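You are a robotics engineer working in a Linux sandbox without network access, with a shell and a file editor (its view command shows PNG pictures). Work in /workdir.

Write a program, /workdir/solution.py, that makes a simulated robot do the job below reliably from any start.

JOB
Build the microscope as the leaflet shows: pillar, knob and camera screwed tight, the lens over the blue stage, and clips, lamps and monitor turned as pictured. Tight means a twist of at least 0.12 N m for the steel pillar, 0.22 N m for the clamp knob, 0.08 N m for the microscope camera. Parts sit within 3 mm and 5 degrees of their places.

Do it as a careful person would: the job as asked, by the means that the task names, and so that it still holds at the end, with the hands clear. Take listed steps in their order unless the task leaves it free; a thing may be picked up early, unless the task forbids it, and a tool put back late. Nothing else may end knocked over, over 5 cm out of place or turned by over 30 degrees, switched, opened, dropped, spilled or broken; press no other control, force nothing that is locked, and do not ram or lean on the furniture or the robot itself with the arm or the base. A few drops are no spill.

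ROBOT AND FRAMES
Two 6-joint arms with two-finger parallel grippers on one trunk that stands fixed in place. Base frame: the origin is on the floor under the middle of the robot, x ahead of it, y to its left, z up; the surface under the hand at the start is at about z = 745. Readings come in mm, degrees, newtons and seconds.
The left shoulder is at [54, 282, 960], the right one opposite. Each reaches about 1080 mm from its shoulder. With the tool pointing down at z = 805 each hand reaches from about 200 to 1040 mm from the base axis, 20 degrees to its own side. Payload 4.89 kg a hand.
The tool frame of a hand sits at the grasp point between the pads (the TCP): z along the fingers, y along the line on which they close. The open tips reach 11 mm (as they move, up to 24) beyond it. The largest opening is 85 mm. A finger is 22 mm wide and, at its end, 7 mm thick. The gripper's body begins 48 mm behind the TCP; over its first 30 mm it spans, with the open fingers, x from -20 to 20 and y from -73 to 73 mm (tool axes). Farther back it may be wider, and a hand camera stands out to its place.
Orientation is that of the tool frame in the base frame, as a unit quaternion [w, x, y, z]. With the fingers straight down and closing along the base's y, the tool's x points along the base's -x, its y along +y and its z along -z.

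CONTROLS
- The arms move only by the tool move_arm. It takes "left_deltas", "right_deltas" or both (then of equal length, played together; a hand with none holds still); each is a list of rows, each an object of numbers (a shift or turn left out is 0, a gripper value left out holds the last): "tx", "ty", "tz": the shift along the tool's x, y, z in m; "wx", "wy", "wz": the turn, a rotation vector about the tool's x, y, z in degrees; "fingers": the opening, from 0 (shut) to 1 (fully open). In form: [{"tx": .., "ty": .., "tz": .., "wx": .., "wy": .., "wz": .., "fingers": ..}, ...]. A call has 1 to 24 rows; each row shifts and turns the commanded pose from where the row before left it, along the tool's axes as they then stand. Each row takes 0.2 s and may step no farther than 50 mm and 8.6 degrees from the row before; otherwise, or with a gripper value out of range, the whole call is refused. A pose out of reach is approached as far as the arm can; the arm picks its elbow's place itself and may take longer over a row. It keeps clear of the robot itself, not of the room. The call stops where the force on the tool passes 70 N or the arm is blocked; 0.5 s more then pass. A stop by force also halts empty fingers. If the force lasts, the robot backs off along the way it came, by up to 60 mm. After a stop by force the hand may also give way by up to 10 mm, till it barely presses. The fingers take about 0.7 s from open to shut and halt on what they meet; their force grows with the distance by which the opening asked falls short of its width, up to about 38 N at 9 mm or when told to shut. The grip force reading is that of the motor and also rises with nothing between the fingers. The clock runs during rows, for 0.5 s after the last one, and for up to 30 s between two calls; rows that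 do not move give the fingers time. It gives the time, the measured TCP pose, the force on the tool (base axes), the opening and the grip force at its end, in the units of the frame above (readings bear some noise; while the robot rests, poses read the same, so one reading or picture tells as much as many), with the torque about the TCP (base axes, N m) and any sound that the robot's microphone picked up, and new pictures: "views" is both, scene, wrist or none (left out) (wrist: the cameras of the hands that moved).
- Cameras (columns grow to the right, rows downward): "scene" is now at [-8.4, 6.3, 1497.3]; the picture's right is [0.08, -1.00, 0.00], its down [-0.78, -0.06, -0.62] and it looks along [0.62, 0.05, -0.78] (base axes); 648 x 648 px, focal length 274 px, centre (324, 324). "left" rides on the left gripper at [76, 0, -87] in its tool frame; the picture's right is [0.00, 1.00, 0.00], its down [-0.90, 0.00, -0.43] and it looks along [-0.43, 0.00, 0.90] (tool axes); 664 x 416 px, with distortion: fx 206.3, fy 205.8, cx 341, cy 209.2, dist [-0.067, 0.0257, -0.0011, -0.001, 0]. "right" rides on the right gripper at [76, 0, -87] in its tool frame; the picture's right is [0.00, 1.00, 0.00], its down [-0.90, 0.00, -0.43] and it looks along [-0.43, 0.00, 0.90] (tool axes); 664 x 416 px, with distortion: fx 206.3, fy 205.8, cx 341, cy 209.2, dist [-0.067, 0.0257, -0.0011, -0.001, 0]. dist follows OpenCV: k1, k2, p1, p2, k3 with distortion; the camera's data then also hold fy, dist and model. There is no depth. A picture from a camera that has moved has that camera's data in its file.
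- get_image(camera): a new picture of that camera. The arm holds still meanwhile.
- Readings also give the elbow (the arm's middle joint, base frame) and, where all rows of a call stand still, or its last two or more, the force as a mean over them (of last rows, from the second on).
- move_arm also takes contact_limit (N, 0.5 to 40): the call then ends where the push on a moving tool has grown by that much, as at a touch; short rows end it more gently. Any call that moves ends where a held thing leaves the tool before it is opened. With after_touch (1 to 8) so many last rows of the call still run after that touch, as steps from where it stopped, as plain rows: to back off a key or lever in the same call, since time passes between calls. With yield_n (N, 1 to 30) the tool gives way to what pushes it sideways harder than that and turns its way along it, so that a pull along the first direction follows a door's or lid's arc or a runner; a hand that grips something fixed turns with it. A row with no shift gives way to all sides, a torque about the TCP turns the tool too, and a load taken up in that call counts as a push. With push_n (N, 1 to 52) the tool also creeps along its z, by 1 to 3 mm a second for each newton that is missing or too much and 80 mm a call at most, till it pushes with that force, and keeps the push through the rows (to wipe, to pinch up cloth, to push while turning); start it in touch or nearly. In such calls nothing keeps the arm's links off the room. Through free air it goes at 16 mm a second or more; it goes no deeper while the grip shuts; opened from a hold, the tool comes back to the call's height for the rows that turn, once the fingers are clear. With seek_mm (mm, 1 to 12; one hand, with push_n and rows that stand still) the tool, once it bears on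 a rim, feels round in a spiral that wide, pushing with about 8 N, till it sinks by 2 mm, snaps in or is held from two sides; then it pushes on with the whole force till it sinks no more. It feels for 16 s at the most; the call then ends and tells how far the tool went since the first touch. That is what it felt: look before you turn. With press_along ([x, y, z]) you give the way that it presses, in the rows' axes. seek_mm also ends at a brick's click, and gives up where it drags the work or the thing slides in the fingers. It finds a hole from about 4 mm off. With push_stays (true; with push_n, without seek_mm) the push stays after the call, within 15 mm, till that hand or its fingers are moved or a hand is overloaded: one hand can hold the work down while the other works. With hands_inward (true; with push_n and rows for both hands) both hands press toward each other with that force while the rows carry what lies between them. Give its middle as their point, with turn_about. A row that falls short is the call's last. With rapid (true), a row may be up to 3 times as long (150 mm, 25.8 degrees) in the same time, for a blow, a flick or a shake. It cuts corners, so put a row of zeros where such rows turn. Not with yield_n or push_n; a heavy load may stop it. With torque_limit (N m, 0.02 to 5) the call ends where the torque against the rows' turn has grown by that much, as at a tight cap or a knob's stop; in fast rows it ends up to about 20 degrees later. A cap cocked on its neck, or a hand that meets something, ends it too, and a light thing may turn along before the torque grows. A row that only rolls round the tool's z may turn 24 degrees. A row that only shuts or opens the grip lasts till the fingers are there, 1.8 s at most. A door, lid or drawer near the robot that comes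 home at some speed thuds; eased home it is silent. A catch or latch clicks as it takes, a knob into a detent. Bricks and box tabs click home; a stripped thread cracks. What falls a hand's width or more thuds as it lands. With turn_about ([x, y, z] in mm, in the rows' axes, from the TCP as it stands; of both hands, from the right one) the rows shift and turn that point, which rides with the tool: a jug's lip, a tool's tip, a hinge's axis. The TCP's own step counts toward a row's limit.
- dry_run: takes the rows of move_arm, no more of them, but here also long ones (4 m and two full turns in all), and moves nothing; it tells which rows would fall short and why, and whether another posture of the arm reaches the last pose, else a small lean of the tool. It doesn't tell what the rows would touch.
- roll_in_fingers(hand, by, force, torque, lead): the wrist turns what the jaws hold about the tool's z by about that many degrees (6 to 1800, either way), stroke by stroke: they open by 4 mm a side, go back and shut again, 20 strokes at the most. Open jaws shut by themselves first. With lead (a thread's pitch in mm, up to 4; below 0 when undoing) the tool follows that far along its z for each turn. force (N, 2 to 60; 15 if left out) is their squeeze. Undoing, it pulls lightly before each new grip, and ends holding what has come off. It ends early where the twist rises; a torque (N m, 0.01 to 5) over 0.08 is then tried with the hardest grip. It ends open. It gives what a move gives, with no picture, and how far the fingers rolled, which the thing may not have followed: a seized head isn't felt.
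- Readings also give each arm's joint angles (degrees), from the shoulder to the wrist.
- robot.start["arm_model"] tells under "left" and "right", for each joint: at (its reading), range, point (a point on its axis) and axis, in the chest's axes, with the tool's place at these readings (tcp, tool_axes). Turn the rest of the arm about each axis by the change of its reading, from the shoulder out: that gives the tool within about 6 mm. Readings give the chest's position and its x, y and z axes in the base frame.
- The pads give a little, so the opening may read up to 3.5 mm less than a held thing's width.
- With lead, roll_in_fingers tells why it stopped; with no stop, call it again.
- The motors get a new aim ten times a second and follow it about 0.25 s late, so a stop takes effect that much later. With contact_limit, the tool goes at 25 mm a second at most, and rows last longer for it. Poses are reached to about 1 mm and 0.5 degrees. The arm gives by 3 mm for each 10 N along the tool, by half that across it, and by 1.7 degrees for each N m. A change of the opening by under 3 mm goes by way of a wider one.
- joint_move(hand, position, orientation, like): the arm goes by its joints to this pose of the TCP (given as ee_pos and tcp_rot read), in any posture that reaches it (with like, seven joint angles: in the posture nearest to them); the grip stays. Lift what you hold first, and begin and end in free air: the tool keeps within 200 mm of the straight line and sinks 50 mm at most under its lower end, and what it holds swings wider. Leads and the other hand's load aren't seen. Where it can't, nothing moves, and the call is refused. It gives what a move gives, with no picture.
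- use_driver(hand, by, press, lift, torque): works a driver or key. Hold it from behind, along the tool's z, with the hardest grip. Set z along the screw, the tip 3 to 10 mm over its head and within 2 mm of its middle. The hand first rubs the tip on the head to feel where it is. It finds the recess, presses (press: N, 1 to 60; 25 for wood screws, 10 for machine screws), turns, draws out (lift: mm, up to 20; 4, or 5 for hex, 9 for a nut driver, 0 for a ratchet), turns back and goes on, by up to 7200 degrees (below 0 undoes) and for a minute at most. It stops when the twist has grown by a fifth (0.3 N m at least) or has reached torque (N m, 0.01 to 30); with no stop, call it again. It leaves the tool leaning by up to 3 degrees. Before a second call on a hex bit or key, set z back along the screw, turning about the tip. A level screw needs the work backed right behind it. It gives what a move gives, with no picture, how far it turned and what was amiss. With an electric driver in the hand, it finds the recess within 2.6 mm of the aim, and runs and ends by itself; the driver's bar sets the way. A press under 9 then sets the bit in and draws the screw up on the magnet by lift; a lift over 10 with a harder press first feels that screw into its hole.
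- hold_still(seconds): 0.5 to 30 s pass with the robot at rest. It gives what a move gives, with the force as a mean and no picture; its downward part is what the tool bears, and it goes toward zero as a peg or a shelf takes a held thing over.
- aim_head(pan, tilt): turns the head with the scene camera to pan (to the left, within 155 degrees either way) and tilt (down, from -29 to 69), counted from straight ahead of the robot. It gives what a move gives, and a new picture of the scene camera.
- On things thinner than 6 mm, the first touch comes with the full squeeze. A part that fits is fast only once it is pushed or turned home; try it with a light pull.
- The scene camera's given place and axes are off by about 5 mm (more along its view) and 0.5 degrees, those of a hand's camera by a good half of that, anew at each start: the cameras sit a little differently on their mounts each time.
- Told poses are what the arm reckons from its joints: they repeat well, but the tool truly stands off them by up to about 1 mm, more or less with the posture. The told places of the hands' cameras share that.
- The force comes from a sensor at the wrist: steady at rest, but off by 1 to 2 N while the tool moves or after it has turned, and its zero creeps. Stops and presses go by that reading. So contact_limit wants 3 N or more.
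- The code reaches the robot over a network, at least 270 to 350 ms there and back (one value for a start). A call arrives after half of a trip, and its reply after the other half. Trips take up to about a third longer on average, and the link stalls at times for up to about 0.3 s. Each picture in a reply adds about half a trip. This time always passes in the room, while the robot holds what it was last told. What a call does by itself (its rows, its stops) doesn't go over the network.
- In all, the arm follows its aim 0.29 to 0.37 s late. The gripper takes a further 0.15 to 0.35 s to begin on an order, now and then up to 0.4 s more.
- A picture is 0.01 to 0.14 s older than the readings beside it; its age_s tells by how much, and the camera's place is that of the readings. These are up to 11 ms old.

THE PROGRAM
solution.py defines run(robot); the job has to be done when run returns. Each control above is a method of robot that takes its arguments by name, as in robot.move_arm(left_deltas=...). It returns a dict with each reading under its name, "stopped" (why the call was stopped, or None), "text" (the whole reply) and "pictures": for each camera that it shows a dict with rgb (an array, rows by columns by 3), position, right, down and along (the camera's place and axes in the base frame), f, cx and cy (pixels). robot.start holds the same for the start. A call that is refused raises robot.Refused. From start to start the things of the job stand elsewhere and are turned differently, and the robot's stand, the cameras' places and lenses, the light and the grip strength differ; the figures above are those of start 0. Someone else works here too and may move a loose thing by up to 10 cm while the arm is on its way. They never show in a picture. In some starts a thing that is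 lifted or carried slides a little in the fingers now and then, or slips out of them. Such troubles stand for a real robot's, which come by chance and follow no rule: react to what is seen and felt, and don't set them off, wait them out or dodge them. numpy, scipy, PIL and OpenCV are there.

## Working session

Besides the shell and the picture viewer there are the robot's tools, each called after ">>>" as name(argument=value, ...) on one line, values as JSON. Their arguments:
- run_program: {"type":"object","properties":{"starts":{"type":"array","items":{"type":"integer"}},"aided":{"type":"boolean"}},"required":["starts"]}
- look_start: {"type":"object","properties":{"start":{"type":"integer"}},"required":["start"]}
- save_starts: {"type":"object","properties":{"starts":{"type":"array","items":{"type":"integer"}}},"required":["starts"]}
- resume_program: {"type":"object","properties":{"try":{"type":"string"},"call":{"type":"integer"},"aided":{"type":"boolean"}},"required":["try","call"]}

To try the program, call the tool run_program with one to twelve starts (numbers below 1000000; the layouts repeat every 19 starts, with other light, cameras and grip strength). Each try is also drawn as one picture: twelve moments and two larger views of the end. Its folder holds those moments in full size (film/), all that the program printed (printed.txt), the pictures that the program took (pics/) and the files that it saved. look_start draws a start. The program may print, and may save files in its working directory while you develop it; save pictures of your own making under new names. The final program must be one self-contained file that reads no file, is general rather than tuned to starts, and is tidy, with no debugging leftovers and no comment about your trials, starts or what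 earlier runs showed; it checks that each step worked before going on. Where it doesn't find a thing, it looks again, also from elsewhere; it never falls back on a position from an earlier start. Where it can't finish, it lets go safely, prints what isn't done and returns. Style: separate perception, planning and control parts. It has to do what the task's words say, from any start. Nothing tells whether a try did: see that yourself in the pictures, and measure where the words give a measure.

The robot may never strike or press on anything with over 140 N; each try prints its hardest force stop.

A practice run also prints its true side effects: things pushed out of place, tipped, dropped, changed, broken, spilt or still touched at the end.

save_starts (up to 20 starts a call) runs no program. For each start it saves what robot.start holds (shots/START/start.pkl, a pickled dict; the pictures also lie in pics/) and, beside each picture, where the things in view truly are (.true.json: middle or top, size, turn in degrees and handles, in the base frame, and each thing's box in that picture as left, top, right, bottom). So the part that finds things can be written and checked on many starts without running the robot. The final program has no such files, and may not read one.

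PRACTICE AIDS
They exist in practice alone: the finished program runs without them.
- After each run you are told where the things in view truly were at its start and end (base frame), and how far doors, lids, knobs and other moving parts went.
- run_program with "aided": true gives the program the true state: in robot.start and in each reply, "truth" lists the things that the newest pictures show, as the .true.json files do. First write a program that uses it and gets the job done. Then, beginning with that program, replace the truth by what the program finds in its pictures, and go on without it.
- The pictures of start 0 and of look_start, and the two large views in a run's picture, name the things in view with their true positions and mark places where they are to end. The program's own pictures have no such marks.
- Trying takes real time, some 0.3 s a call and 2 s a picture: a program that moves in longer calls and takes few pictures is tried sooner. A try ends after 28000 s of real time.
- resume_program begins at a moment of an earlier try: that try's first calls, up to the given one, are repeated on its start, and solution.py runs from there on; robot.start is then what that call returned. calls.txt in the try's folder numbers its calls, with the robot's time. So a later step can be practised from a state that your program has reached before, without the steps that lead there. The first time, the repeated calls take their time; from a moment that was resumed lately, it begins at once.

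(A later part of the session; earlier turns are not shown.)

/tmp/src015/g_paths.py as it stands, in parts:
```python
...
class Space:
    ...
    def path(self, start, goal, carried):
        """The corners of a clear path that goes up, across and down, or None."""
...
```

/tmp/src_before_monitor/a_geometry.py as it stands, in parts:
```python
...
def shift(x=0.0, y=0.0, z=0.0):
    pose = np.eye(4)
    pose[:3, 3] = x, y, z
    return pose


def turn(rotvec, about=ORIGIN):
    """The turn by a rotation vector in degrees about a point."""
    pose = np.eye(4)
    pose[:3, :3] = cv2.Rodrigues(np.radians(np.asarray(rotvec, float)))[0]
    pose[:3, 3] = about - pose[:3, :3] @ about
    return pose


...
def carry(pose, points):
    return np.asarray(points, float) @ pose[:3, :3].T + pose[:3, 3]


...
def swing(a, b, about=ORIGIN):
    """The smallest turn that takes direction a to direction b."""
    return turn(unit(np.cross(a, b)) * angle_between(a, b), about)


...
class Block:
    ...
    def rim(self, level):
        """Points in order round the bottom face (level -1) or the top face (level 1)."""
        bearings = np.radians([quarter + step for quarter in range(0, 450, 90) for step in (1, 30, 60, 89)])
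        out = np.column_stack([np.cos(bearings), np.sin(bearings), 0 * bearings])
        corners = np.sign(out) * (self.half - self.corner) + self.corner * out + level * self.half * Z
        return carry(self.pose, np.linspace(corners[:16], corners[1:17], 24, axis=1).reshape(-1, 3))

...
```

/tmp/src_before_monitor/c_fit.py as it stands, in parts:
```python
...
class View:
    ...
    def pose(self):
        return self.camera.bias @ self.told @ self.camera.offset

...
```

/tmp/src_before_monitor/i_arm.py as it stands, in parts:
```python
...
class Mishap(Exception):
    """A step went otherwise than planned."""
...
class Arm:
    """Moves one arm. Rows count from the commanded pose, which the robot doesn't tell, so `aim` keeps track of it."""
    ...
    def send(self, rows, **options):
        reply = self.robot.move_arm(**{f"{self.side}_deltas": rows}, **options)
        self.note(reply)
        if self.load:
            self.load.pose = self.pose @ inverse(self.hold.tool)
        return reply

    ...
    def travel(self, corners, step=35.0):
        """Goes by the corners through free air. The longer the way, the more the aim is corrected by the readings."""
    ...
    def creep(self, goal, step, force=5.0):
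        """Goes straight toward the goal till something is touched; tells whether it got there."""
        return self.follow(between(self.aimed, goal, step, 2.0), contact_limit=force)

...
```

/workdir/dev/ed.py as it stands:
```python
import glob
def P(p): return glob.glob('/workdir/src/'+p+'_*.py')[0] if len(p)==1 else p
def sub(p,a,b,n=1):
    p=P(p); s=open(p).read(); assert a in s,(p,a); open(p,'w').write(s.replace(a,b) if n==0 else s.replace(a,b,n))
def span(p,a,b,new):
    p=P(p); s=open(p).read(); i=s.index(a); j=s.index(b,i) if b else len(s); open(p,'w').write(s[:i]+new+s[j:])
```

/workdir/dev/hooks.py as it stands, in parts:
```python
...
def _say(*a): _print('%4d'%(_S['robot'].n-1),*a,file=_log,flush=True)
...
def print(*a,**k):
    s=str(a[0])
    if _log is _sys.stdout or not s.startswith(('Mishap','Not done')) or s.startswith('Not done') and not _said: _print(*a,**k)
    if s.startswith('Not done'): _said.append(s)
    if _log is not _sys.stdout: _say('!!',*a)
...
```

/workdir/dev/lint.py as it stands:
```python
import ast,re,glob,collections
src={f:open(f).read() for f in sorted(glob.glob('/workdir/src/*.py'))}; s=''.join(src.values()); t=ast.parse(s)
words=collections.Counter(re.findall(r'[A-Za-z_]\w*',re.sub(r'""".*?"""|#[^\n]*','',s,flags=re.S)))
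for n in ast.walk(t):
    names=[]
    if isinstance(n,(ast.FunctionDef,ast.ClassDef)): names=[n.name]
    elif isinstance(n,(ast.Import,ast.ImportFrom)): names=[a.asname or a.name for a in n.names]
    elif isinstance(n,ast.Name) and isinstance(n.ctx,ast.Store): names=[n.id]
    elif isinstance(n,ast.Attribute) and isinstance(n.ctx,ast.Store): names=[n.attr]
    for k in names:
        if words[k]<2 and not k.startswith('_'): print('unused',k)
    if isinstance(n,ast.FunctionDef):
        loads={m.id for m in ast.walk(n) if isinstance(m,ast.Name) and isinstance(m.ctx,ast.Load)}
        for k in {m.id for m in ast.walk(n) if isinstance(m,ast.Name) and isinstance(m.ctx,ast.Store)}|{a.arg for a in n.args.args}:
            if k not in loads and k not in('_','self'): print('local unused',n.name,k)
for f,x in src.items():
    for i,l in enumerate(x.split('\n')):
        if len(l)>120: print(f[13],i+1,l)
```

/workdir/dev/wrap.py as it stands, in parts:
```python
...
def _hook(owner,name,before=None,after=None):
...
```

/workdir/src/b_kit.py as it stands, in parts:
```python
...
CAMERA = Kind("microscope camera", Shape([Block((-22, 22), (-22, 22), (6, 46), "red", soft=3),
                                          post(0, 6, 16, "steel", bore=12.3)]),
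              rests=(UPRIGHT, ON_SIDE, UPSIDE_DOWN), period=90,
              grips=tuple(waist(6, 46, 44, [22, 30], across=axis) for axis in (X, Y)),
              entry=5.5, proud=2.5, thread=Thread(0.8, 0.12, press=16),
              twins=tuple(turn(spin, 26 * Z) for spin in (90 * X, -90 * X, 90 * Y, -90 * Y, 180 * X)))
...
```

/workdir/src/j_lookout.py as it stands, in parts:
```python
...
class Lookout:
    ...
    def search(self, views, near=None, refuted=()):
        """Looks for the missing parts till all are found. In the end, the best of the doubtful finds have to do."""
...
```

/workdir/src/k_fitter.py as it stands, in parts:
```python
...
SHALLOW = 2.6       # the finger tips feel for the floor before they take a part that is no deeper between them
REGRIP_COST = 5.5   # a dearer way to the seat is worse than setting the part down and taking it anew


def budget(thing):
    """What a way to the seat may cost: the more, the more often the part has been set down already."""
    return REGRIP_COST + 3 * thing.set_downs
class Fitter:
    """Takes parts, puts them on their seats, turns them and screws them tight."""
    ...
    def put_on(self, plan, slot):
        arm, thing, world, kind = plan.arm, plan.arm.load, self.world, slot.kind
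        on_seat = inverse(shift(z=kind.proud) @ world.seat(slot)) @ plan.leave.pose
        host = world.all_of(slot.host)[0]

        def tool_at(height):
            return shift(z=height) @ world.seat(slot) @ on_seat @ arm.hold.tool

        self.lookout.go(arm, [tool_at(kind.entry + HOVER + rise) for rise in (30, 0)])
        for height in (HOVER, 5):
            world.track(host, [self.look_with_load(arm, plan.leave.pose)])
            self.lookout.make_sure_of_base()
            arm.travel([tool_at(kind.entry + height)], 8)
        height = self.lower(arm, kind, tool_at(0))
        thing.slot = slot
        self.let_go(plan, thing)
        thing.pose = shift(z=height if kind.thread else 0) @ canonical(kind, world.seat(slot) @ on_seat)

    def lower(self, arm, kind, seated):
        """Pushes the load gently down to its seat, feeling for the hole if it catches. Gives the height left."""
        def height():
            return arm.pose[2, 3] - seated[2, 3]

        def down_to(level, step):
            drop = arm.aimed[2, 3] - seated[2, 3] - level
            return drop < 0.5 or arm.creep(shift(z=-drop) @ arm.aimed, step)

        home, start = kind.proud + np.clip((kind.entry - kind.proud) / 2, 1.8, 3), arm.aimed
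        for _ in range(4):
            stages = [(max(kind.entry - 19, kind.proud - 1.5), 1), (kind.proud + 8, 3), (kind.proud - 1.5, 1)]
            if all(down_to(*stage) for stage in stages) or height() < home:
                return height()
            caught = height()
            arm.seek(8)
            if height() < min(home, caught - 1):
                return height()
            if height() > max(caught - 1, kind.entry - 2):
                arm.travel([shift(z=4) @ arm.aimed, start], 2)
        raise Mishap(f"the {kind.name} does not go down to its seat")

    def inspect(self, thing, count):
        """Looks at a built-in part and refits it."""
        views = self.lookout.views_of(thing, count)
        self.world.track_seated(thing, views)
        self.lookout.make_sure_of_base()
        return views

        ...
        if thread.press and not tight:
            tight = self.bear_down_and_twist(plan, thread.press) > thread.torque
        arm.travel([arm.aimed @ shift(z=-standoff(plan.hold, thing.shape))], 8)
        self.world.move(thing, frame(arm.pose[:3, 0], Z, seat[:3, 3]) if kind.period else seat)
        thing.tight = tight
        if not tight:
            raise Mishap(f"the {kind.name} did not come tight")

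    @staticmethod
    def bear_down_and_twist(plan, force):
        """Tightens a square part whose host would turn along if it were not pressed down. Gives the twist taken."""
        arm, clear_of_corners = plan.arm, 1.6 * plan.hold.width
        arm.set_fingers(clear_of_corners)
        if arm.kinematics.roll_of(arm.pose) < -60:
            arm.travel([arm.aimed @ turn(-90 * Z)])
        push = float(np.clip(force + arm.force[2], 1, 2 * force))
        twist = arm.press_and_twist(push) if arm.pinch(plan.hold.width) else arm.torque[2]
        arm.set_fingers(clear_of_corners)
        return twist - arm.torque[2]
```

```bash
cd /workdir && ls runs | tail -30 && ls dev && cat build.py && grep -n "def pose_in_hand" -A48 src/*.py | cut -d- -f3- | head -80
```

```text
021_start74
021_start82
022_start97
023_start113
023_start76
023_start78
023_start79
023_start85
023_start87
023_start88
023_start90
024_start79
025_start114
025_start115
025_start116
025_start117
025_start118
025_start119
025_start120
025_start122
026_start121
026_start123
026_start124
026_start125
026_start126
026_start127
026_start128
026_start129
027_start125
028_start125
R.py
S.py
__pycache__
ba.py
bad.py
calls.py
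data.py
dump_hand.py
e1.py
e2.py
e3.py
e4.py
e5.py
ed.py
exp.py
exstat.py
fake.py
find_all.sh
hooks.py
ld.py
lensoff.py
lib0.py
lint.py
meas.py
mont.py
near.py
plan_all.sh
reach.py
rec.py
replay.py
resume.txt
seatstat.py
summ.py
t_base.py
t_find.py
t_hand.py
t_plan.py
t_plan2.py
t_rests.py
t_seat.py
t_survey.py
t_swivel.py
tb.py
tight.py
vw.py
why.py
wrap.py
x1.py
xl.py
yaws.py
import glob,sys
s=''.join(open(f).read() for f in sorted(glob.glob('/workdir/src/*.py')))
if '--dev' in sys.argv: s+=open('/workdir/dev/wrap.py').read().replace("exec(open('/workdir/dev/hooks.py').read())",open('/workdir/dev/hooks.py').read())
for a in sys.argv[1:]:
    if a.endswith('.py'): s+=open(a).read()
compile(s,'solution.py','exec'); open('/workdir/solution.py','w').write(s); print(s.count('\n'),'lines')
src/e_world.py:364:def pose_in_hand(load, grip, view):
    """Where a held part is: just where it was gripped, unless the view shows that it slid. Sets its score.

    One view hardly tells distance, so only slides downward and across the line of sight are tried.
    """
    axis, end, hand = load.pose[:3, :3] @ grip.axis, carry(load.pose, grip.a), view.hand.pose
    pinch = end + axis * np.clip((carry(hand, 12 * Z) - end) @ axis, 0, grip.length)
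    axes = frame(np.cross(hand[:3, 1], axis), axis, pinch)
    down, across = (np.r_[5 * unit(way @ axes[:3, :3] * [1, 0, 1]), ORIGIN]
                    for way in (-Z, np.cross(pinch - view.eye, hand[:3, 1])))
    kept, swings = (KEPT_PLAY, SWINGS) if load.kind.period else (KEPT_PLAY[:-1], SWINGS[:-1])

    def slid(step, way):
        start = load.at(axes @ twist(step) @ inverse(axes) @ load.pose)
        return fit(start, [view], np.vstack([kept, swings, way]), axes=axes, searches=WIDE_SEARCH)

    def merit(body):
        moved = carry(body.pose @ inverse(load.pose), pinch) - pinch
        swung = angle_between(body.pose[:3, :3] @ grip.axis, axis)
        oddness = 0.025 * norm(moved * [1, 1, 0.2 if moved[2] < 0 else 1]) + 0.012 * swung
        return agreement(body, [view]) - min(oddness, 0.15)

    best = fit(load, [view], kept, axes=axes, searches=(3, 2, 1.5))
    for scales in ((0.1, 1, -1), (2, -2, 3, -3, 4.5, -4.5)):
        tried = [slid(scale * step, way) for scale in scales
                 for step, way in ((down, down), (across, across), *((spin, across) for spin in swings))]
        best = max([best] + tried, key=lambda body: merit(body) + 0.04 * (body is best))
        load.score = agreement(best, [view]) / load.kind.clarity
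        if load.score > CERTAIN:
            break
    return best.pose
```

```bash
cd /workdir && for r in 027 028; do echo == $r; cat runs/${r}_start125/trace.txt | cut -c1-170 | head -70; done
```

```text
== 027
   1 [('m lens', [516.0, -20.0, 870.0], 0), ('camera', [515.0, -21.0, 946.0], 2)] [515.1 -20.9 965.2] [-0. -0. -1.]
   3   touch 4.7 short [ 0.4 -0.7  1.8]
   4 0 0 False [-0.1  0.  -7.3] [ 0.4 -0.7  1.8] [('m lens', [516.0, -20.0, 870.0], 0), ('camera', [515.0, -21.0, 939.0], 2)]
   7   touch 5.0 short [-0.5 -0.4  2. ]
   7 -3 -3 False [-3.4 -3.1 -7. ] [-0.5 -0.4  2. ] 
  10   touch 5.0 short [0.5 0.1 2.5]
  10 -3 -1.5 False [-3.  -2.1 -7. ] [0.5 0.1 2.5] 
  13   touch 5.0 short [0.2 0.8 1.4]
  13 -3 0 False [-3.6 -0.3 -7. ] [0.2 0.8 1.4] 
  16   touch 4.8 short [ 0.6 -0.2  1.3]
  16 -3 1.5 False [-3.9  0.8 -7.3] [ 0.6 -0.2  1.3] 
  19   touch 4.9 short [-0.7  0.3  2.3]
  19 -3 3 False [-4.4  2.5 -7.3] [-0.7  0.3  2.3] 
  22   touch 5.2 short [-0.3  0.   1.7]
  22 -1.5 -3 False [-2.6 -4.  -7. ] [-0.3  0.   1.7] 
  25   touch 5.2 short [0.4 0.2 2.6]
  25 -1.5 -1.5 False [-2.9 -2.2 -7. ] [0.4 0.2 2.6] 
  28   touch 5.2 short [-0.5  0.1  1.4]
  28 -1.5 0 False [-3.1 -1.4 -7.2] [-0.5  0.1  1.4] 
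  31   touch 5.5 short [0.6 0.2 2. ]
  31 -1.5 1.5 False [-3.6  0.3 -7.1] [0.6 0.2 2. ] 
  34   touch 5.7 short [-0.3  0.4  3.1]
  34 -1.5 3 False [-4.   1.2 -7.2] [-0.3  0.4  3.1] 
  37   touch 5.3 short [0.5 0.  1.8]
  37 0 -3 False [-1.8 -4.5 -7.2] [0.5 0.  1.8] 
  40   touch 5.7 short [ 0.3 -0.5  2.4]
  40 0 -1.5 False [-2.2 -3.6 -7.2] [ 0.3 -0.5  2.4] 
  43   touch 5.6 short [-0.3 -0.1  1.7]
  44 0 0 False [-2.5 -1.8 -7.3] [-0.3 -0.1  1.7] [('m lens', [516.0, -19.0, 870.0], 0), ('camera', [513.0, -22.0, 939.0], 2)]
  47   touch 6.1 short [-0.1 -0.3  2.4]
  47 0 1.5 False [-3.  -0.6 -7.1] [-0.1 -0.3  2.4] 
  50   touch 6.3 short [0.4 0.3 2.4]
  50 0 3 False [-3.4  0.8 -7.2] [0.4 0.3 2.4] 
  53   touch 6.5 short [-0.4  0.   1.2]
  53 1.5 -3 False [-1.7 -5.7 -7. ] [-0.4  0.   1.2] 
  56   touch 6.4 short [ 0.7 -0.1  1.3]
  56 1.5 -1.5 False [-2.  -3.8 -7.2] [ 0.7 -0.1  1.3] 
  59   touch 6.7 short [-0.8 -0.2  2.9]
  59 1.5 0 False [-2.3 -2.8 -7.2] [-0.8 -0.2  2.9] 
  62   touch 6.7 short [0.3 0.2 1.1]
  62 1.5 1.5 False [-2.1 -1.1 -7. ] [0.3 0.2 1.1] 
  65   touch 7.0 short [0.5 0.  1.4]
  65 1.5 3 False [-2.3 -0.2 -7. ] [0.5 0.  1.4] 
  68   touch 7.0 short [ 0.1 -0.3  1.3]
  68 3 -3 False [-1.3 -5.8 -7.2] [ 0.1 -0.3  1.3] 
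  71   touch 7.5 short [-0.1  0.6  1.2]
  71 3 -1.5 False [-1.4 -4.9 -7. ] [-0.1  0.6  1.2] 
  74   touch 7.7 short [ 0.5 -0.7  2.5]
  74 3 0 False [-1.4 -4.  -7.1] [ 0.5 -0.7  2.5] 
  77   touch 7.9 short [0.3 0.8 2.3]
  77 3 1.5 False [-2. -2. -7.] [0.3 0.8 2.3] 
  80   touch 8.5 short [-0.4  0.4  1.9]
  80 3 3 False [-2.5 -1.2 -7.1] [-0.4  0.4  1.9] 
  83   touch 8.3 short [ 1.1 -0.2  2.3]
  84 0 0 False [-5.1 -4.2 -7. ] [ 1.1 -0.2  2.3] [('m lens', [516.0, -18.0, 870.0], 0), ('camera', [510.0, -25.0, 939.0], 2)]
  86 [('m lens', [517.0, -18.0, 870.0], 0), ('camera', [510.0, -25.0, 945.0], 2)]
  86 !! END calls 87 pictures 5 real 191 cpu 2 mem 92
== 028
   1 [('m lens', [516.0, -20.0, 870.0], 0), ('camera', [515.0, -21.0, 946.0], 2)] [515.1 -20.9 965.2] [ -1.5  -1.7 -57.3]
   1 GRID
   3   touch 5.0 short [ 0.3 -0.4  1.8]
   3 P -0.5 -0.7 False [-0.4 -0.8 -7. ] [ 0.3 -0.4  1.8]
   6   touch 4.9 short [ 0.2 -0.4  1.9]
   6 P -0.5 0.3 False [-1.4  0.3 -7.2] [ 0.2 -0.4  1.9]
   9   touch 2.9 short [ 2.1  0.3 -1.2]
   9 P -0.5 1.3 False [ 0.5  1.3 -9.3] [ 2.1  0.3 -1.2]
  12   touch 4.8 short [-0.1 -0.2  2.3]
  12 P -0.5 2.3 False [-0.1  2.7 -7.2] [-0.1 -0.2  2.3]
  15   touch 4.7 short [ 0.3 -0.5  1.5]
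  15 P -0.5 3.3 False [ 0.   3.  -7.3] [ 0.3 -0.5  1.5]
  18   touch 4.6 short [-1.  -0.2  2. ]
  18 P 0.5 -0.7 False [ 0.2 -0.3 -7.4] [-1.  -0.2  2. ]
  21   touch 4.7 short [0.7 0.3 1.5]
  21 P 0.5 0.3 False [-0.2 -0.4 -7.4] [0.7 0.3 1.5]
  24   touch 3.0 short [0.6 0.  2.4]
  24 P 0.5 1.3 False [ 1.4  1.  -9.2] [0.6 0.  2.4]
  27   touch 4.6 short [-3.6  2.2  5. ]
  27 P 0.5 2.3 False [-0.2  3.  -7.5] [-3.6  2.2  5. ]
  30   touch 3.2 short [ 1.7 -0.3 -1.7]
  30 P 0.5 3.3 False [ 1.1  2.8 -8.9] [ 1.7 -0.3 -1.7]
  33   touch 3.0 short [-2.1 -1.8  4.2]
  33 P 1.5 -0.7 False [ 0.8  0.1 -9.2] [-2.1 -1.8  4.2]
  36   touch 2.9 short [-0.5 -0.6  3.5]
  36 P 1.5 0.3 False [ 1.1  0.  -9.1] [-0.5 -0.6  3.5]
  39   touch 3.2 short [-0.2  0.4  0.5]
  39 P 1.5 1.3 False [ 0.6  0.4 -9.1] [-0.2  0.4  0.5]
  42   touch 3.1 short [0.9 1.6 1.1]
  42 P 1.5 2.3 False [ 1.6  1.7 -9. ] [0.9 1.6 1.1]
  45   touch 3.1 short [0.1 1.2 1. ]
  45 P 1.5 3.3 False [ 1.3  2.9 -8.9] [0.1 1.2 1. ]
  48   touch 3.1 short [ 0.6 -2.2  1.4]
  48 P 2.5 -0.7 False [ 1.5 -0.7 -9.1] [ 0.6 -2.2  1.4]
  51   touch 3.4 short [1.5 0.4 0.9]
  51 P 2.5 0.3 False [ 1.9 -0.1 -8.7] [1.5 0.4 0.9]
  54   touch 5.9 short [1.9 1.1 0.5]
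  54 P 2.5 1.3 False [ 2.1  0.3 -6.2] [1.9 1.1 0.5]
  57   touch 4.8 short [-1.   0.2  0.1]
  57 P 2.5 2.3 False [ 1.9  2.2 -7.2] [-1.   0.2  0.1]
  60   touch 4.4 short [-0.1  0.2  2. ]
  60 P 2.5 3.3 False [ 1.7  3.4 -7.7] [-0.1  0.2  2. ]
  63   touch 4.4 short [ 0.2 -0.5  1.8]
  63 P 3.5 -0.7 False [ 3.9 -1.  -7.6] [ 0.2 -0.5  1.8]
  66   touch 4.6 short [-0.4  0.3  2.1]
  66 P 3.5 0.3 False [ 2.8  0.6 -7.5] [-0.4  0.3  2.1]
  69   touch 4.9 short [ 2.5 -1.2  4.6]
  69 P 3.5 1.3 False [ 4.5  0.2 -7.3] [ 2.5 -1.2  4.6]
  72   touch 4.2 short [-0.2 -0.8  2. ]
  72 P 3.5 2.3 False [ 2.9  2.5 -7.8] [-0.2 -0.8  2. ]
  75   touch 4.3 short [0.3 0.3 2.7]
  75 P 3.5 3.3 False [ 3.9  3.2 -7.7] [0.3 0.3 2.7]
  77 P [('m lens', [516.0, -20.0, 870.0], 0), ('camera', [519.0, -17.0, 945.0], 1)]
  77 GRID
  79   touch 4.4 short [-0.8 -0.5  1.7]
  79 P -0.5 -0.7 False [-0.9 -0.1 -7.6] [-0.8 -0.5  1.7]
  82   touch 2.8 short [1.3 0.3 2.8]
  82 P -0.5 0.3 False [ 0.4  0.2 -9.3] [1.3 0.3 2.8]
  85   touch 3.1 short [ 1.2 -0.2  1.5]
  85 P -0.5 1.3 False [ 0.6  1.  -9.1] [ 1.2 -0.2  1.5]
  88   touch 4.4 short [-1.9  2.9  4.6]
  88 P -0.5 2.3 False [-0.9  2.1 -7.6] [-1.9  2.9  4.6]
  91   touch 4.5 short [0.2 0.1 2.3]
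  91 P -0.5 3.3 False [ 0.4  3.7 -7.6] [0.2 0.1 2.3]
  94   touch 4.4 short [0.3 0.2 2.4]
  94 P 0.5 -0.7 False [ 0.1 -0.6 -7.6] [0.3 0.2 2.4]
  97   touch 4.2 short [-0.3  0.   1.5]
  97 P 0.5 0.3 False [ 0.3  0.4 -7.8] [-0.3  0.   1.5]
 100   touch 4.2 short [0.2 0.3 1.7]
 100 P 0.5 1.3 False [ 0.5  1.4 -7.8] [0.2 0.3 1.7]
```

```bash
cd /workdir && cat dev/hooks.py | head -90; grep -h -i "lower" runs/02[0-6]_*/trace.txt | awk '{$1="";print}' | sort | awk '{k=$2" "$3; a[k]=a[k]" "$NF} END{for(k in a) print k":"a[k]}' | cut -c1-400
```

```text
_log=open('trace.txt','w') if _os.path.basename(_os.getcwd())!='workdir' else _sys.stdout
_print=print
def _say(*a): _print('%4d'%(_S['robot'].n-1),*a,file=_log,flush=True)
_said=[]
def print(*a,**k):
    s=str(a[0])
    if _log is _sys.stdout or not s.startswith(('Mishap','Not done')) or s.startswith('Not done') and not _said: _print(*a,**k)
    if s.startswith('Not done'): _said.append(s)
    if _log is not _sys.stdout: _say('!!',*a)
def _plan(p): return 'none' if not p else '%s lean%.0f w%d costs %.1f %.1f %.1f open %d %d'%(p.arm.side,p.hold.lean,p.hold.width,p.hold.cost,p.take.cost,p.leave.cost,p.take.opening,p.leave.opening)
_hook(Job,'advance',lambda j,s,*a:(_ck(j,s),_say('== ',s.kind.name,'cpu%.0f'%_tm.process_time()) if not j.world.built_in(s) else None))
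_hook(World,'take_stock',None,lambda m,r,w,*a:_say('stock',*[_tr(t)+';' for t in r if len(r)<5 or t.score<0.45],'missing',[k.name for k in w.missing()]))
_hook(None,'calibrate',None,lambda m,r,v,b:_say('calib',_d(np.eye(4),v[0].camera.offset),r[:3,3],'%.1f'%heading(r[:3,0])))
_hook(Lookout,'examine',lambda l,t,*a:t.pose,lambda m,r,l,t,*a:_say('examine',_tr(t)))
_hook(World,'confirm',lambda w,t,v:t.pose,lambda m,r,w,t,v:_say('confirm',_tr(t),_d(m,t.pose)))
_hook(World,'track',lambda w,t,v:t.pose,lambda m,r,w,t,v:_say('  track',t.kind.name,'%.2f'%t.score,_d(m,t.pose)) if _sys._getframe(2).f_code.co_name not in('track','track_seated') else None)
_hook(World,'track_seated',None,lambda m,r,w,t,v:_say('seated',_tr(t),'off seat',_d(w.seat(t.slot),t.pose)))
_hook(None,'pose_in_hand',None,lambda m,r,l,g,v:_say('  in hand %.2f'%agreement(l.at(r),[v]),_d(l.pose,r,v.hand.pose@shift(z=10))))
_hook(Fitter,'workable',lambda *a:_tm.process_time(),lambda m,r,*a:_say('plan',_plan(r),'%.1fs'%(_tm.process_time()-m)))
_hook(Fitter,'lower',lambda f,arm,*a:arm.force,lambda m,r,f,arm,*a:_say('lowered %.1f'%r,'force',arm.force-m))
_hook(Fitter,'swivel',lambda f,t,a,*x:_say('swivel %.1f'%a))
_hook(Fitter,'set_down',lambda *a:_say('set down'))
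_hook(Arm,'pinch',lambda a,w:a.force,lambda m,r,a,w:_say('pinch',w,a.opening,a.force-m))
_hook(Arm,'creep',lambda a,*x:a.force,lambda m,r,a,g,*x:None if r else _say('  touch %.1f short'%gap(a.pose,g)[0],a.force-m))
_hook(Arm,'seek',lambda a,*x:a.pose,lambda m,r,a,*x:_say('  SEEK',(a.pose-m)[:3,3]))
_hook(Arm,'roll',lambda a,*x:a.pose,lambda m,r,a,*x:_say('roll',r,_S['robot'].last.get('fingers rolled'),(a.pose-m)[:3,3]))
_hook(Arm,'press_and_twist',lambda a,f:a.torque[2],lambda m,r,a,f:_say('twist %.2f push %.0f'%(r-m,f)))
_hook(Job,'complete',lambda j,s,*a:setattr(j,'_n',getattr(j,'_n',0)+1))
_hook(Lookout,'survey',lambda l:_say('SURVEY'))
_hook(Fitter,'unload',lambda *a:_say('UNLOAD'))
_hook(Fitter,'make_room',lambda *a:_say('MAKE ROOM'))
_seen=[]
def _events(m,r,arm,*a):
    T=getattr(_S['robot'],'truth',[])
    if arm.load: _S['held']=(arm.load.kind.name,_S['robot'].pics)
    for t in T:
        same=[u for u in _seen if u['name']==t['name']]
        if any(norm(np.subtract(u['centre'],t['centre']))<2.5 and abs(wrap(u['yaw']-t['yaw']))<(3 if t['name'][-3:] in('ase','arm','lip','amp','ard','tor') else 999) for u in same): continue
        free=[u for u in same if not any(v['name']==u['name'] and v is not t and norm(np.subtract(u['centre'],v['centre']))<2.5 for v in T)]
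        if len(same)<(2 if t['name'][-4:] in ('clip','lamp') else 1) or not free: _seen.append(t); continue
        u=min(free,key=lambda u:norm(np.subtract(u['centre'],t['centre']))); _seen.remove(u); _seen.append(t)
        h=_S.get('held',('?',0))
        if not (h[0]==t['name'] and _S['robot'].pics-h[1]<3): _say('  MOVED',t['name'],np.subtract(t['centre'],u['centre']),'yaw',wrap(t['yaw']-u['yaw']),'tilt',u['tilt'],t['tilt'])
_hook(Arm,'picture',None,_events)
9.8 force: 0.4]
7.5 force: -0.9]
5.4 force: 1.8] -1.8]
3.1 force: 0.9] ] 2.4] 0.4] 2.4]
2.9 force: 2.1]
10.2 force: 1.4]
0.8 force: ] 1.9] -0.2] ] ] 3.6] ] 1.8] -1.9] -2.6] 1.9] 1.9]
0.6 force: 3.2] 1.6] -0.7] 1.8] 3.9] 2.1] -6.9] 3.1] 2.5] ] 2.6] 1.9] 1.4] ]
-1.5 force: 1.7] 8.8]
9.0 force: -0.2] ]
8.8 force: 0.6] 0.6]
6.5 force: 0.1] 0.1] -0.3]
4.2 force: -0.1] 1.2]
2.1 force: 3.7] 1.8] 2.2] 4.2]
1.9 force: 1.5] 4.5] 3.3]
-0.5 force: 5.2] -0.1] 0.3] -2.8] 1.2] 1.5] 4.2] 2.3] 1.8] 0.8] 4.5] 8.3] 2.7] -0.3] ] 0.1] -3.7] 4.8] -2.7] 0.8] 1.2]
9.9 force: ]
8.0 force: 0.2]
3.2 force: ] 3.5]
10.1 force: -1.9]
1.1 force: -1.4] 3.1] 5.3] 1.2]
0.9 force: 4.8] 1.8] 3.6] 3.2] ] ] 1.7] 0.8] 8.7]
0.7 force: 6.7] -1.8] -3.7] 5.2] 4.5] 3.2] -0.5] 5.2] 1.7] 2.3] 0.]
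-1.8 force: 11.5] ]
-1.6 force: -0.2] ] 0.4] ]
9.1 force: 1.1] -0.1] 0.9]
8.9 force: 0.8] 3.1] 1.1]
6.8 force: 0.6]
6.6 force: 0.2]
4.3 force: 1.2] 0.1]
2.2 force: 0.6] 4.2] 3.1] 3.2]
-0.6 force: 6.8] -3.9] -2.5] 10.3] 1.6] 2.5] 1.1] 1.8] -4.5] 3.2] 9.2] 0.3] 1.3]
8.1 force: -2.6]
7.9 force: ] 1.5]
3.3 force: 4.3]
1.2 force: -0.1] ] 4.6]
1.0 force: ] ] 1.2] 1.4] 3.1] 1.6] 2.4]
-2.1 force: -4.8]
-1.7 force: 1.9] -0.5] 8.8]
9.2 force: -0.2]
6.7 force: 0.6] 1.1]
2.3 force: 1.3] -0.4] 1.5] 7.7] 4.3]
0.2 force: -0.7] -0.1] 2.9] -0.8] -3.5] ] 4.7] 5.5] ] 3.8] 6.2] 1.5] 5.7]
0.0 force: 5.7] 0.9] 0.2] 5.6] 2.4] ] 1.6]
-0.9 force: -3.8] ] -4.3] 3.8] -0.9] -4.7] ] 5.9]
-0.7 force: 2.7] -5.9] 2.8] 3.1] 5.3] -0.4] 0.6] 3.5]
5.9 force: 0.4] 1.2] 1.3]
3.4 force: 1.3]
1.3 force: -0.8] 0.7] -0.9] 1.9] 6.1]
-2.2 force: 3.5]
9.3 force: 1.3] 0.1]
7.0 force: -0.2]
4.7 force: 2.7] ]
2.6 force: 1.4] 6.5] 0.7] 0.9]
2.4 force: 1.1] 0.6] 3.7] 0.6] 5.9] 3.2] 2.1] 3.3]
0.3 force: -0.3] 6.1] 4.3] 5.6] 2.3] 5.3] 0.2] -0.4] 3.9] 4.7] 1.3] 1.7] ] -3.7] 4.7] 0.4] 2.7] 4.9] ]
0.1 force: 5.5] 4.1] -3.5] -1.5] -2.6] 4.6] ] ] ] 2.5] 0.2] 5.4] 3.3] ] 4.4] 0.5] 0.2] 6.3] 2.4] 2.6] 0.4]
-1.2 force: 0.3] 6.2] 0.2] -0.3] 0.9] 6.1] 1.4] 1.7] 0.9] 2.4] 1.1]
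-1.0 force: 4.4] -2.2] ] 1.3] 0.1] 4.6] 2.3] 2.7]
-0.8 force: -1.3] 3.5] 4.4] 1.1] -2.1] 1.8] 0.4] 2.4] 0.8] 5.4]
8.3 force: -0.2]
6.2 force: -0.6] 0.3]
6.0 force: -1.7] -0.2] -0.2]
5.8 force: -0.2] 1.7] -0.5] -0.3] -0.9]
3.7 force: 1.2] 1.3] 0.8]
1.4 force: -0.5] 3.7] 0.3] 3.7] 1.5]
-0.0 force: 1.3] 1.4] -2.7] 5.8] 0.7] 2.8] 2.9] 0.6] 0.5] 3.2]
9.4 force: 2.9]
5.0 force: 2.3]
2.7 force: 0.7]
2.5 force: 2.7] 3.3] 1.7] 1.3]
0.4 force: 5.3] 3.9] 1.5] 3.5] -5.5] 5.7] 3.4] 1.4] -0.3] 6.6]
-1.3 force: 2.3] -0.2] -0.1] 0.7]
-1.1 force: 4.9] 1.5] 5.1] ] 0.1]
8.6 force: 0.2] 0.2] 0.7] 0.4]
8.4 force: -0.1] 0.9]
6.3 force: -0.4] -0.6] 0.1] 0.6] 0.6] 2.2]
6.1 force: -0.4] ] -1.4] -0.7] -0.9] 0.8] 0.3]
4.0 force: 8.8]
3.8 force: 2.2]
1.7 force: 1.7] -1.3] -0.7] -0.3] 0.4] 2.7] 3.2]
1.5 force: ] 0.5] -0.9] -0.6] 5.3] ] 2.8]
-0.3 force: 2.2] -1.1] 1.4] 0.6] ] ] -8.5] 2.1] 4.6] 5.7] ] 5.2] 2.2] -0.4] 2.5] 6.1] 6.2] 2.5] 3.4] ] 6.7]
-0.1 force: 3.8] -2.6] 1.4] 0.5] -1.6] 0.3] 3.7] -0.7] 0.4] -0.3] 1.8] -0.3] 7.3] 2.6] ] 2.7] ] 0.9] ]
3.0 force: ]
2.8 force: 1.7] 0.8] 2.2] 2.1]
0.5 force: 1.3] ] 6.9] 1.3] 3.9] 9.1] 3.9] 4.4] 0.2] 2.8] 0.8] 3.8] 3.1] 1.3]
-1.4 force: -3.7] 8.8] 0.8]
8.7 force: 1.4] 0.3] ] 0.7]
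8.5 force: -0.6] 0.2] ] 0.2] 2.4] 2.2]
6.4 force: -0.4] -1.1]
4.1 force: 0.8] 2.4] 1.1]
3.9 force: 0.9]
2.0 force: 4.6] 1.3] 4.7] -0.7] 1.9]
1.8 force: 2.5] 2.6] 0.3]
1.6 force: 4.1] 0.3] 3.3] 2.2] 2.5] 2.1] 1.1] 2.1] 1.3] 3.9] 1.9]
-5.0 force: -1.6]
-0.4 force: ] 0.5] 3.6] 4.3] 2.3] 6.5] 1.1] 0.5] -1.1] 7.3] 7.2] 4.3] ] 0.8] 1.9] 3.3] ]
-0.2 force: 3.1] 4.5] 1.6] 2.9] 0.4] -2.2] 1.7] 0.3] 4.1] 0.8] 4.3] 1.3] 0.5] 8.3] 4.9] 5.1] 0.3]
```

```bash
cd /workdir && cat > dev/lowstat.py <<'E'
import glob,re,collections,sys
import numpy as np
D=collections.defaultdict(list)
for f in sorted(glob.glob('runs/0[123]*/trace.txt')):
    if int(f[5:8])<int(sys.argv[1]): continue
    k=None; seek=0
    for l in open(f):
        m=re.search(r'==  (.*) cpu',l)
        if m: k=m[1]; seek=0
        if 'SEEK' in l: seek+=1
        m=re.search(r'lowered (\S+)',l)
        if m: D[k].append((float(m[1]),seek,f[5:].split('/')[0])); seek=0
for k,v in D.items():
    h=np.array([x[0] for x in v]); print(k,len(v),'mean %.1f sd %.2f'%(h.mean(),h.std()),'seeks',sum(x[1]>0 for x in v),'low',sorted(v)[:2],'high',sorted(v)[-3:])
print([ (a,b) for a,b,c in sorted(D['microscope camera'])])
E
python3 dev/lowstat.py 14
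```

```text
stage plate 63 mean 0.9 sd 0.69 seeks 2 low [(-0.6, 0, '021_start67'), (-0.5, 0, '014_start52')] high [(2.0, 0, '025_start118'), (2.2, 2, '016_start53'), (2.5, 2, '016_start53')]
stage clip 129 mean -0.2 sd 1.01 seeks 35 low [(-7.6, 1, '015_start42'), (-2.8, 1, '019_start71')] high [(2.3, 0, '015_start39'), (2.3, 0, '016_start53'), (2.3, 0, '026_start128')]
spot lamp 117 mean -0.4 sd 0.65 seeks 41 low [(-2.1, 0, '026_start129'), (-1.7, 1, '020_start59')] high [(1.1, 0, '021_start74'), (1.6, 1, '020_start63'), (1.8, 0, '016_start55')]
steel pillar 58 mean 6.2 sd 0.66 seeks 2 low [(4.1, 2, '026_start126'), (4.7, 0, '021_start82')] high [(7.0, 0, '022_start97'), (8.4, 0, '023_start87'), (8.9, 2, '021_start74')]
spacer sleeve 58 mean -0.6 sd 1.23 seeks 28 low [(-5.6, 2, '014_start50'), (-5.0, 1, '023_start87')] high [(1.1, 0, '015_start43'), (2.0, 1, '015_start41'), (2.4, 0, '021_start103')]
focus arm 57 mean 0.0 sd 0.71 seeks 9 low [(-1.8, 1, '020_start92'), (-1.8, 1, '025_start120')] high [(1.1, 0, '020_start84'), (1.2, 0, '021_start82'), (1.4, 0, '021_start103')]
brass washer 58 mean 3.2 sd 1.07 seeks 4 low [(0.7, 0, '021_start103'), (1.5, 0, '026_start121')] high [(4.7, 0, '021_start70'), (4.9, 0, '015_start40'), (5.0, 0, '021_start82')]
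clamp knob 54 mean 8.8 sd 0.67 seeks 1 low [(6.8, 0, '015_start41'), (6.8, 0, '021_start74')] high [(10.1, 0, '021_start70'), (10.2, 0, '023_start76'), (10.3, 0, '016_start51')]
zoom lens 48 mean 0.5 sd 0.70 seeks 2 low [(-0.7, 0, '016_start51'), (-0.5, 0, '020_start60')] high [(2.1, 0, '020_start94'), (2.2, 0, '023_start88'), (2.8, 0, '021_start74')]
microscope camera 48 mean 2.2 sd 0.64 seeks 2 low [(1.1, 0, '025_start118'), (1.2, 0, '026_start129')] high [(3.3, 0, '023_start85'), (3.4, 1, '019_start69'), (3.7, 0, '026_start125')]
small monitor 47 mean 0.1 sd 0.86 seeks 4 low [(-2.2, 1, '024_start79'), (-1.6, 0, '020_start94')] high [(1.3, 0, '023_start78'), (1.6, 0, '026_start124'), (2.6, 1, '025_start122')]
[(1.1, 0), (1.2, 0), (1.3, 1), (1.4, 0), (1.4, 0), (1.4, 0), (1.5, 0), (1.5, 0), (1.5, 0), (1.6, 0), (1.6, 0), (1.6, 0), (1.6, 0), (1.7, 0), (1.8, 0), (1.8, 0), (1.8, 0), (1.9, 0), (2.0, 0), (2.1, 0), (2.2, 0), (2.2, 0), (2.2, 0), (2.2, 0), (2.2, 0), (2.3, 0), (2.3, 0), (2.4, 0), (2.4, 0), (2.4, 0), (2.4, 0), (2.4, 0), (2.4, 0), (2.4, 0), (2.4, 0), (2.5, 0), (2.5, 0), (2.6, 0), (2.8, 0), (2.9, 0), (3.0, 0), (3.1, 0), (3.1, 0), (3.2, 0), (3.2, 0), (3.3, 0), (3.4, 1), (3.7, 0)]
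```

```bash
cd /workdir && grep -n "^def \|^class " src/a_*.py && cat > /tmp/p.py <<'E'
import sys; sys.path.insert(0,'/workdir/dev')
from ed import *
sub('k','''REGRIP_COST = 5.5   # a dearer way to the seat is worse than setting the part down and taking it anew
''','''REGRIP_COST = 5.5   # a dearer way to the seat is worse than setting the part down and taking it anew
SHORT_ENTRY = 4     # whether a part went in by less than this can't be told from the hand's height alone
FEELING_SPOTS = [radius * turn(360 * index / count * Z)[:2, 0]     # first two places on the rim, then from the middle out
                 for radius, count in ((4.5, 2), (0, 1), (1.7, 6), (0, 1), (3.2, 11)) for index in range(count)]
''')
sub('k','''        height = self.lower(arm, kind, tool_at(0))
''','''        lower = self.feel_in if kind.thread and kind.entry - kind.proud < SHORT_ENTRY else self.lower
        height = lower(arm, kind, tool_at(0))
''')
sub('k','''    def lower(self, arm, kind, seated):
''','''    @staticmethod
    def lower(arm, kind, seated):
''')
sub('k','''    def inspect(self, thing, count):
''','''    @staticmethod
    def feel_in(arm, kind, seated):
        """Touches the load down here and there, till it sinks below its host's rim. Gives the height left."""
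        heights = []
        for spot in FEELING_SPOTS:
            arm.travel([shift(*spot, kind.entry + 3) @ seated], 3)
            arm.creep(shift(*spot, kind.proud - 3) @ seated, 1, 4)
            heights.append(arm.pose[2, 3] - seated[2, 3])
            if len(heights) > 2 and heights[-1] < np.median(heights) - 1.1:
                return heights[-1]
            arm.travel([shift(*spot, kind.entry + 3) @ seated], 3)
        raise Mishap(f"the {kind.name} does not find its thread")

    def inspect(self, thing, count):
''')
E
python3 /tmp/p.py; cat dev/wrap.py | head -120
```

```text
24:def unit(v):
29:def norm(v):
33:def shift(x=0.0, y=0.0, z=0.0):
39:def turn(rotvec, about=ORIGIN):
47:def frame(x, z, origin):
56:def inverse(pose):
60:def carry(pose, points):
64:def rotvec_of(pose):
68:def angle_between(a, b):
72:def heading(v):
76:def wrap(angle, period=360.0):
80:def gap(a, b):
85:def swing(a, b, about=ORIGIN):
90:def between(a, b, step, angle):
102:def fractions(length, spacing, least=1):
107:def line_edge(a, b, spacing, r0=0.0, r1=0.0, facing=ORIGIN):
114:def circle_edge(pose, radius, spacing):
122:class Rod:
162:class Block:
210:def post(z0, z1, radius, colour=None, at=(0, 0), **options):
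214:class Shape:
274:class Body:


# ---- dev harness (appended by build.py --dev) ----
import sys as _sys, os as _os, pickle as _pk, time as _tm, traceback as _tb
_sys.path.insert(0,'/workdir/dev')
from rec import Recorder
np.set_printoptions(precision=1,suppress=True,linewidth=220)
_S={'robot':None,'truth':[], 'depth':0}
_named={n:v for n,v in list(globals().items()) if isinstance(v,Kind)}
_named.update({n+'.shape':v.shape for n,v in list(_named.items())}); _named.update({f'slot{i}':s for i,s in enumerate(LEAFLET_STEPS)})
_ids={id(v):n for n,v in _named.items()}
class _P(_pk.Pickler):
    def persistent_id(s,o):
        if o is _S['robot']: return 'robot'
        if isinstance(o,type) and globals().get(o.__name__) is o and o.__module__==Job.__module__: return 'class:'+o.__name__
        if isinstance(o,View): return 'view'
        return _ids.get(id(o))
class _U(_pk.Unpickler):
    def persistent_load(s,n): return _S['robot'] if n=='robot' else None if n=='view' else globals()[n[6:]] if n.startswith('class:') else _named[n]
def _say(*a): print('%4d'%(_S['robot'].n-1),' '*_S['depth'],*a,flush=True)
def _d(a,b,axes=None):
    axes=shift(*a[:3,3]) if axes is None else axes
    m=inverse(axes)@b@inverse(a)@axes; return str(np.r_[m[:3,3],rotvec_of(m)]).replace('  ',' ').replace('  ',' ')
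def _tr(th):
    T=[t for t in getattr(_S['robot'],'truth',[]) if t['name'].endswith(th.kind.name)]
    s=' %s sc%.2f tilt%.0f'%(th.kind.name,th.score,angle_between(th.pose[:3,2],Z))
    if not T: return s+' at %s'%th.middle
    t=min(T,key=lambda t:norm(th.middle-t['centre']))
    return s+' err%s truetilt%s'%(th.middle-t['centre'],t['tilt'])+(' dyaw%.1f'%wrap(heading(th.pose[:3,0])-t['yaw'],th.kind.period) if th.kind.period and t['tilt']<30 else '')
def _hook(owner,name,before=None,after=None):
    f=globals()[name] if owner is None else getattr(owner,name,None)
    if f is None: return
    def g(*a,**k):
        m=before(*a,**k) if before else None
        r=f(*a,**k)
        if after: after(m,r,*a,**k)
        return r
    if owner is None: globals()[name]=g
    else: setattr(owner,name,g)
def _ck(job,slot,*a):
    if not isinstance(_S['robot'],Recorder): return
    _os.makedirs('ck',exist_ok=True); _P(open('ck/%04d.pkl'%(_S['robot'].n-1),'wb')).dump(job)
exec(open('/workdir/dev/hooks.py').read())
def _resume(robot,path):
    job=_U(open(path,'rb')).load(); job.lookout.wake=lambda: job.lookout.__dict__.pop('wake')
    order=list(work_order())[job._n-1:]; globals()['work_order']=lambda: order; job._n-=1; job.do(); return job
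_run=run
def run(robot):
    _S['robot']=robot=Recorder(robot); t0=_tm.time(); cv2.setNumThreads(1)
    try:
        if robot.start['clock']>1:
            path=open('/workdir/dev/resume.txt').read().strip()
            if path.endswith('.py'): exec(open(path).read(),dict(globals(),robot=robot))
            else: robot.n=int(path[-8:-4])+1; _resume(robot,path)
        else: _run(robot)
    except Exception: print(_tb.format_exc()[-1500:])
    import resource
    print('END calls %d pictures %d real %.0f cpu %.0f mem %d'%(robot.n,robot.pics,_tm.time()-t0,_tm.process_time(),resource.getrusage(0).ru_maxrss/1000))
```

```bash
cd /workdir && cat >> dev/hooks.py <<'E'
_f0=Fitter.feel_in
def _fi(arm,kind,seated):
    r=_f0(arm,kind,seated); _say('lowered %.1f'%r,'felt in'); return r
Fitter.feel_in=staticmethod(_fi)
E
python3 - <<'E'
p='/workdir/dev/hooks.py'; s=open(p).read()
old="_hook(Fitter,'lower',lambda f,arm,*a:arm.force,lambda m,r,f,arm,*a:_say('lowered %.1f'%r,'force',arm.force-m))"
new="_hook(Fitter,'lower',lambda arm,*a:arm.force,lambda m,r,arm,*a:_say('lowered %.1f'%r,'force',arm.force-m)); Fitter.lower=staticmethod(Fitter.lower)"
assert old in s; open(p,'w').write(s.replace(old,new))
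E
cat > dev/x1.py <<'E'
arm=Arm(robot,'right')
def tr():
    r=arm.send([{}],views='wrist'); return [(t['name'][-6:],t['centre'],t['tilt']) for t in r['truth'] if t['name'].split()[-1] in('camera','lens')]
start=arm.aimed
level=swing(start[:3,2],-Z,carry(start,44*Z))@start
_c=arm.creep
def creep(*a):
    r=_c(*a); _say('   at',(arm.pose-start)[:3,3]); return r
arm.creep=creep
for s,dx,dy in [(start,0,0),(start,1.2,1.2),(level,1.2,1.2),(level,3.2,1.2),(level,1.2,-1.5),(start,-2,1.2),(level,1.2,1.2),(start,3.5,3.5)]:
    p=shift(dx,dy)@s
    arm.travel([p],8); n=robot.n
    try: h=Fitter.feel_in(arm,CAMERA,shift(z=-10.5)@p)
    except Mishap as e: h=e
    _say('RES',dx,dy,h,robot.n-n,tr())
    arm.travel([shift(z=8)@arm.aimed],3)
E
python3 build.py --dev && python3 dev/lint.py; cat dev/resume.txt
```

```text
2707 lines
unused run
k 11 FEELING_SPOTS = [radius * turn(360 * index / count * Z)[:2, 0]     # first two places on the rim, then from the middle out
/workdir/dev/x1.py
```

>>> resume_program(try="026_start125", call=682, aided=true)

```text
start 125: the program ran to its end; ended at 2719 s after 301 calls; force stops 0; side effects: ms camera is still touched; picture: runs/029_start125/film.png
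truly, at the start (base frame, mm): microscope base middle [540.0, -24.0, 764.0], turned -106.0 degrees; stage plate middle [440.0, 345.0, 766.0], turned -95.0 degrees; stage clip middle [585.0, 118.0, 754.0], turned -19.0 degrees; spot lamp middle [334.0, 366.0, 753.0], turned -2.0 degrees; stage clip middle [392.0, 133.0, 754.0], turned 122.0 degrees; spot lamp middle [534.0, 332.0, 763.0], turned -123.0 degrees; spacer sleeve middle [761.0, -301.0, 759.0], turned -91.0 degrees; focus arm middle [515.0, -333.0, 775.0], turned -91.0 degrees; brass washer middle [430.0, 240.0, 764.0], turned -95.0 degrees; zoom lens middle [764.0, -412.0, 766.0], turned -111.0 degrees; small monitor middle [637.0, 281.0, 814.0], turned -95.0 degrees; steel pillar middle [660.0, -206.0, 828.0], turned -91.0 degrees; clamp knob middle [353.0, -276.0, 754.0], turned 58.0 degrees; microscope camera middle [630.0, -280.0, 778.0], turned -161.0 degrees; parts board middle [560.0, -289.0, 756.0], turned -91.0 degrees; microscope leaflet middle [817.0, -25.0, 878.0], turned -88.0 degrees
truly, at the end (base frame, mm): microscope base middle [540.0, -25.0, 764.0], turned -106.0 degrees; stage plate middle [517.0, -18.0, 767.0], turned -133.0 degrees; stage clip middle [507.0, -54.0, 773.0], turned 74.0 degrees; spot lamp middle [544.0, -81.0, 803.0], turned 109.0 degrees; stage clip middle [528.0, 18.0, 773.0], turned -105.0 degrees; spot lamp middle [574.0, 21.0, 803.0], turned -141.0 degrees; spacer sleeve middle [613.0, -45.0, 817.0], turned -37.0 degrees; focus arm middle [555.0, -61.0, 882.0], turned -106.0 degrees; brass washer middle [614.0, -46.0, 903.0], turned -117.0 degrees; zoom lens middle [518.0, -19.0, 884.0], turned -48.0 degrees; small monitor middle [637.0, 281.0, 814.0],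 turned -95.0 degrees; clamp knob middle [613.0, -46.0, 914.0], turned 51.0 degrees; microscope camera middle [520.0, -18.0, 951.0], turned -135.0 degrees; peg board middle [527.0, 281.0, 759.0], turned -95.0 degrees; microscope leaflet middle [817.0, -25.0, 878.0], turned -88.0 degrees; parts board middle [560.0, -289.0, 756.0], turned -91.0 degrees
END calls 302 pictures 8 real 680 cpu 4 mem 93
```

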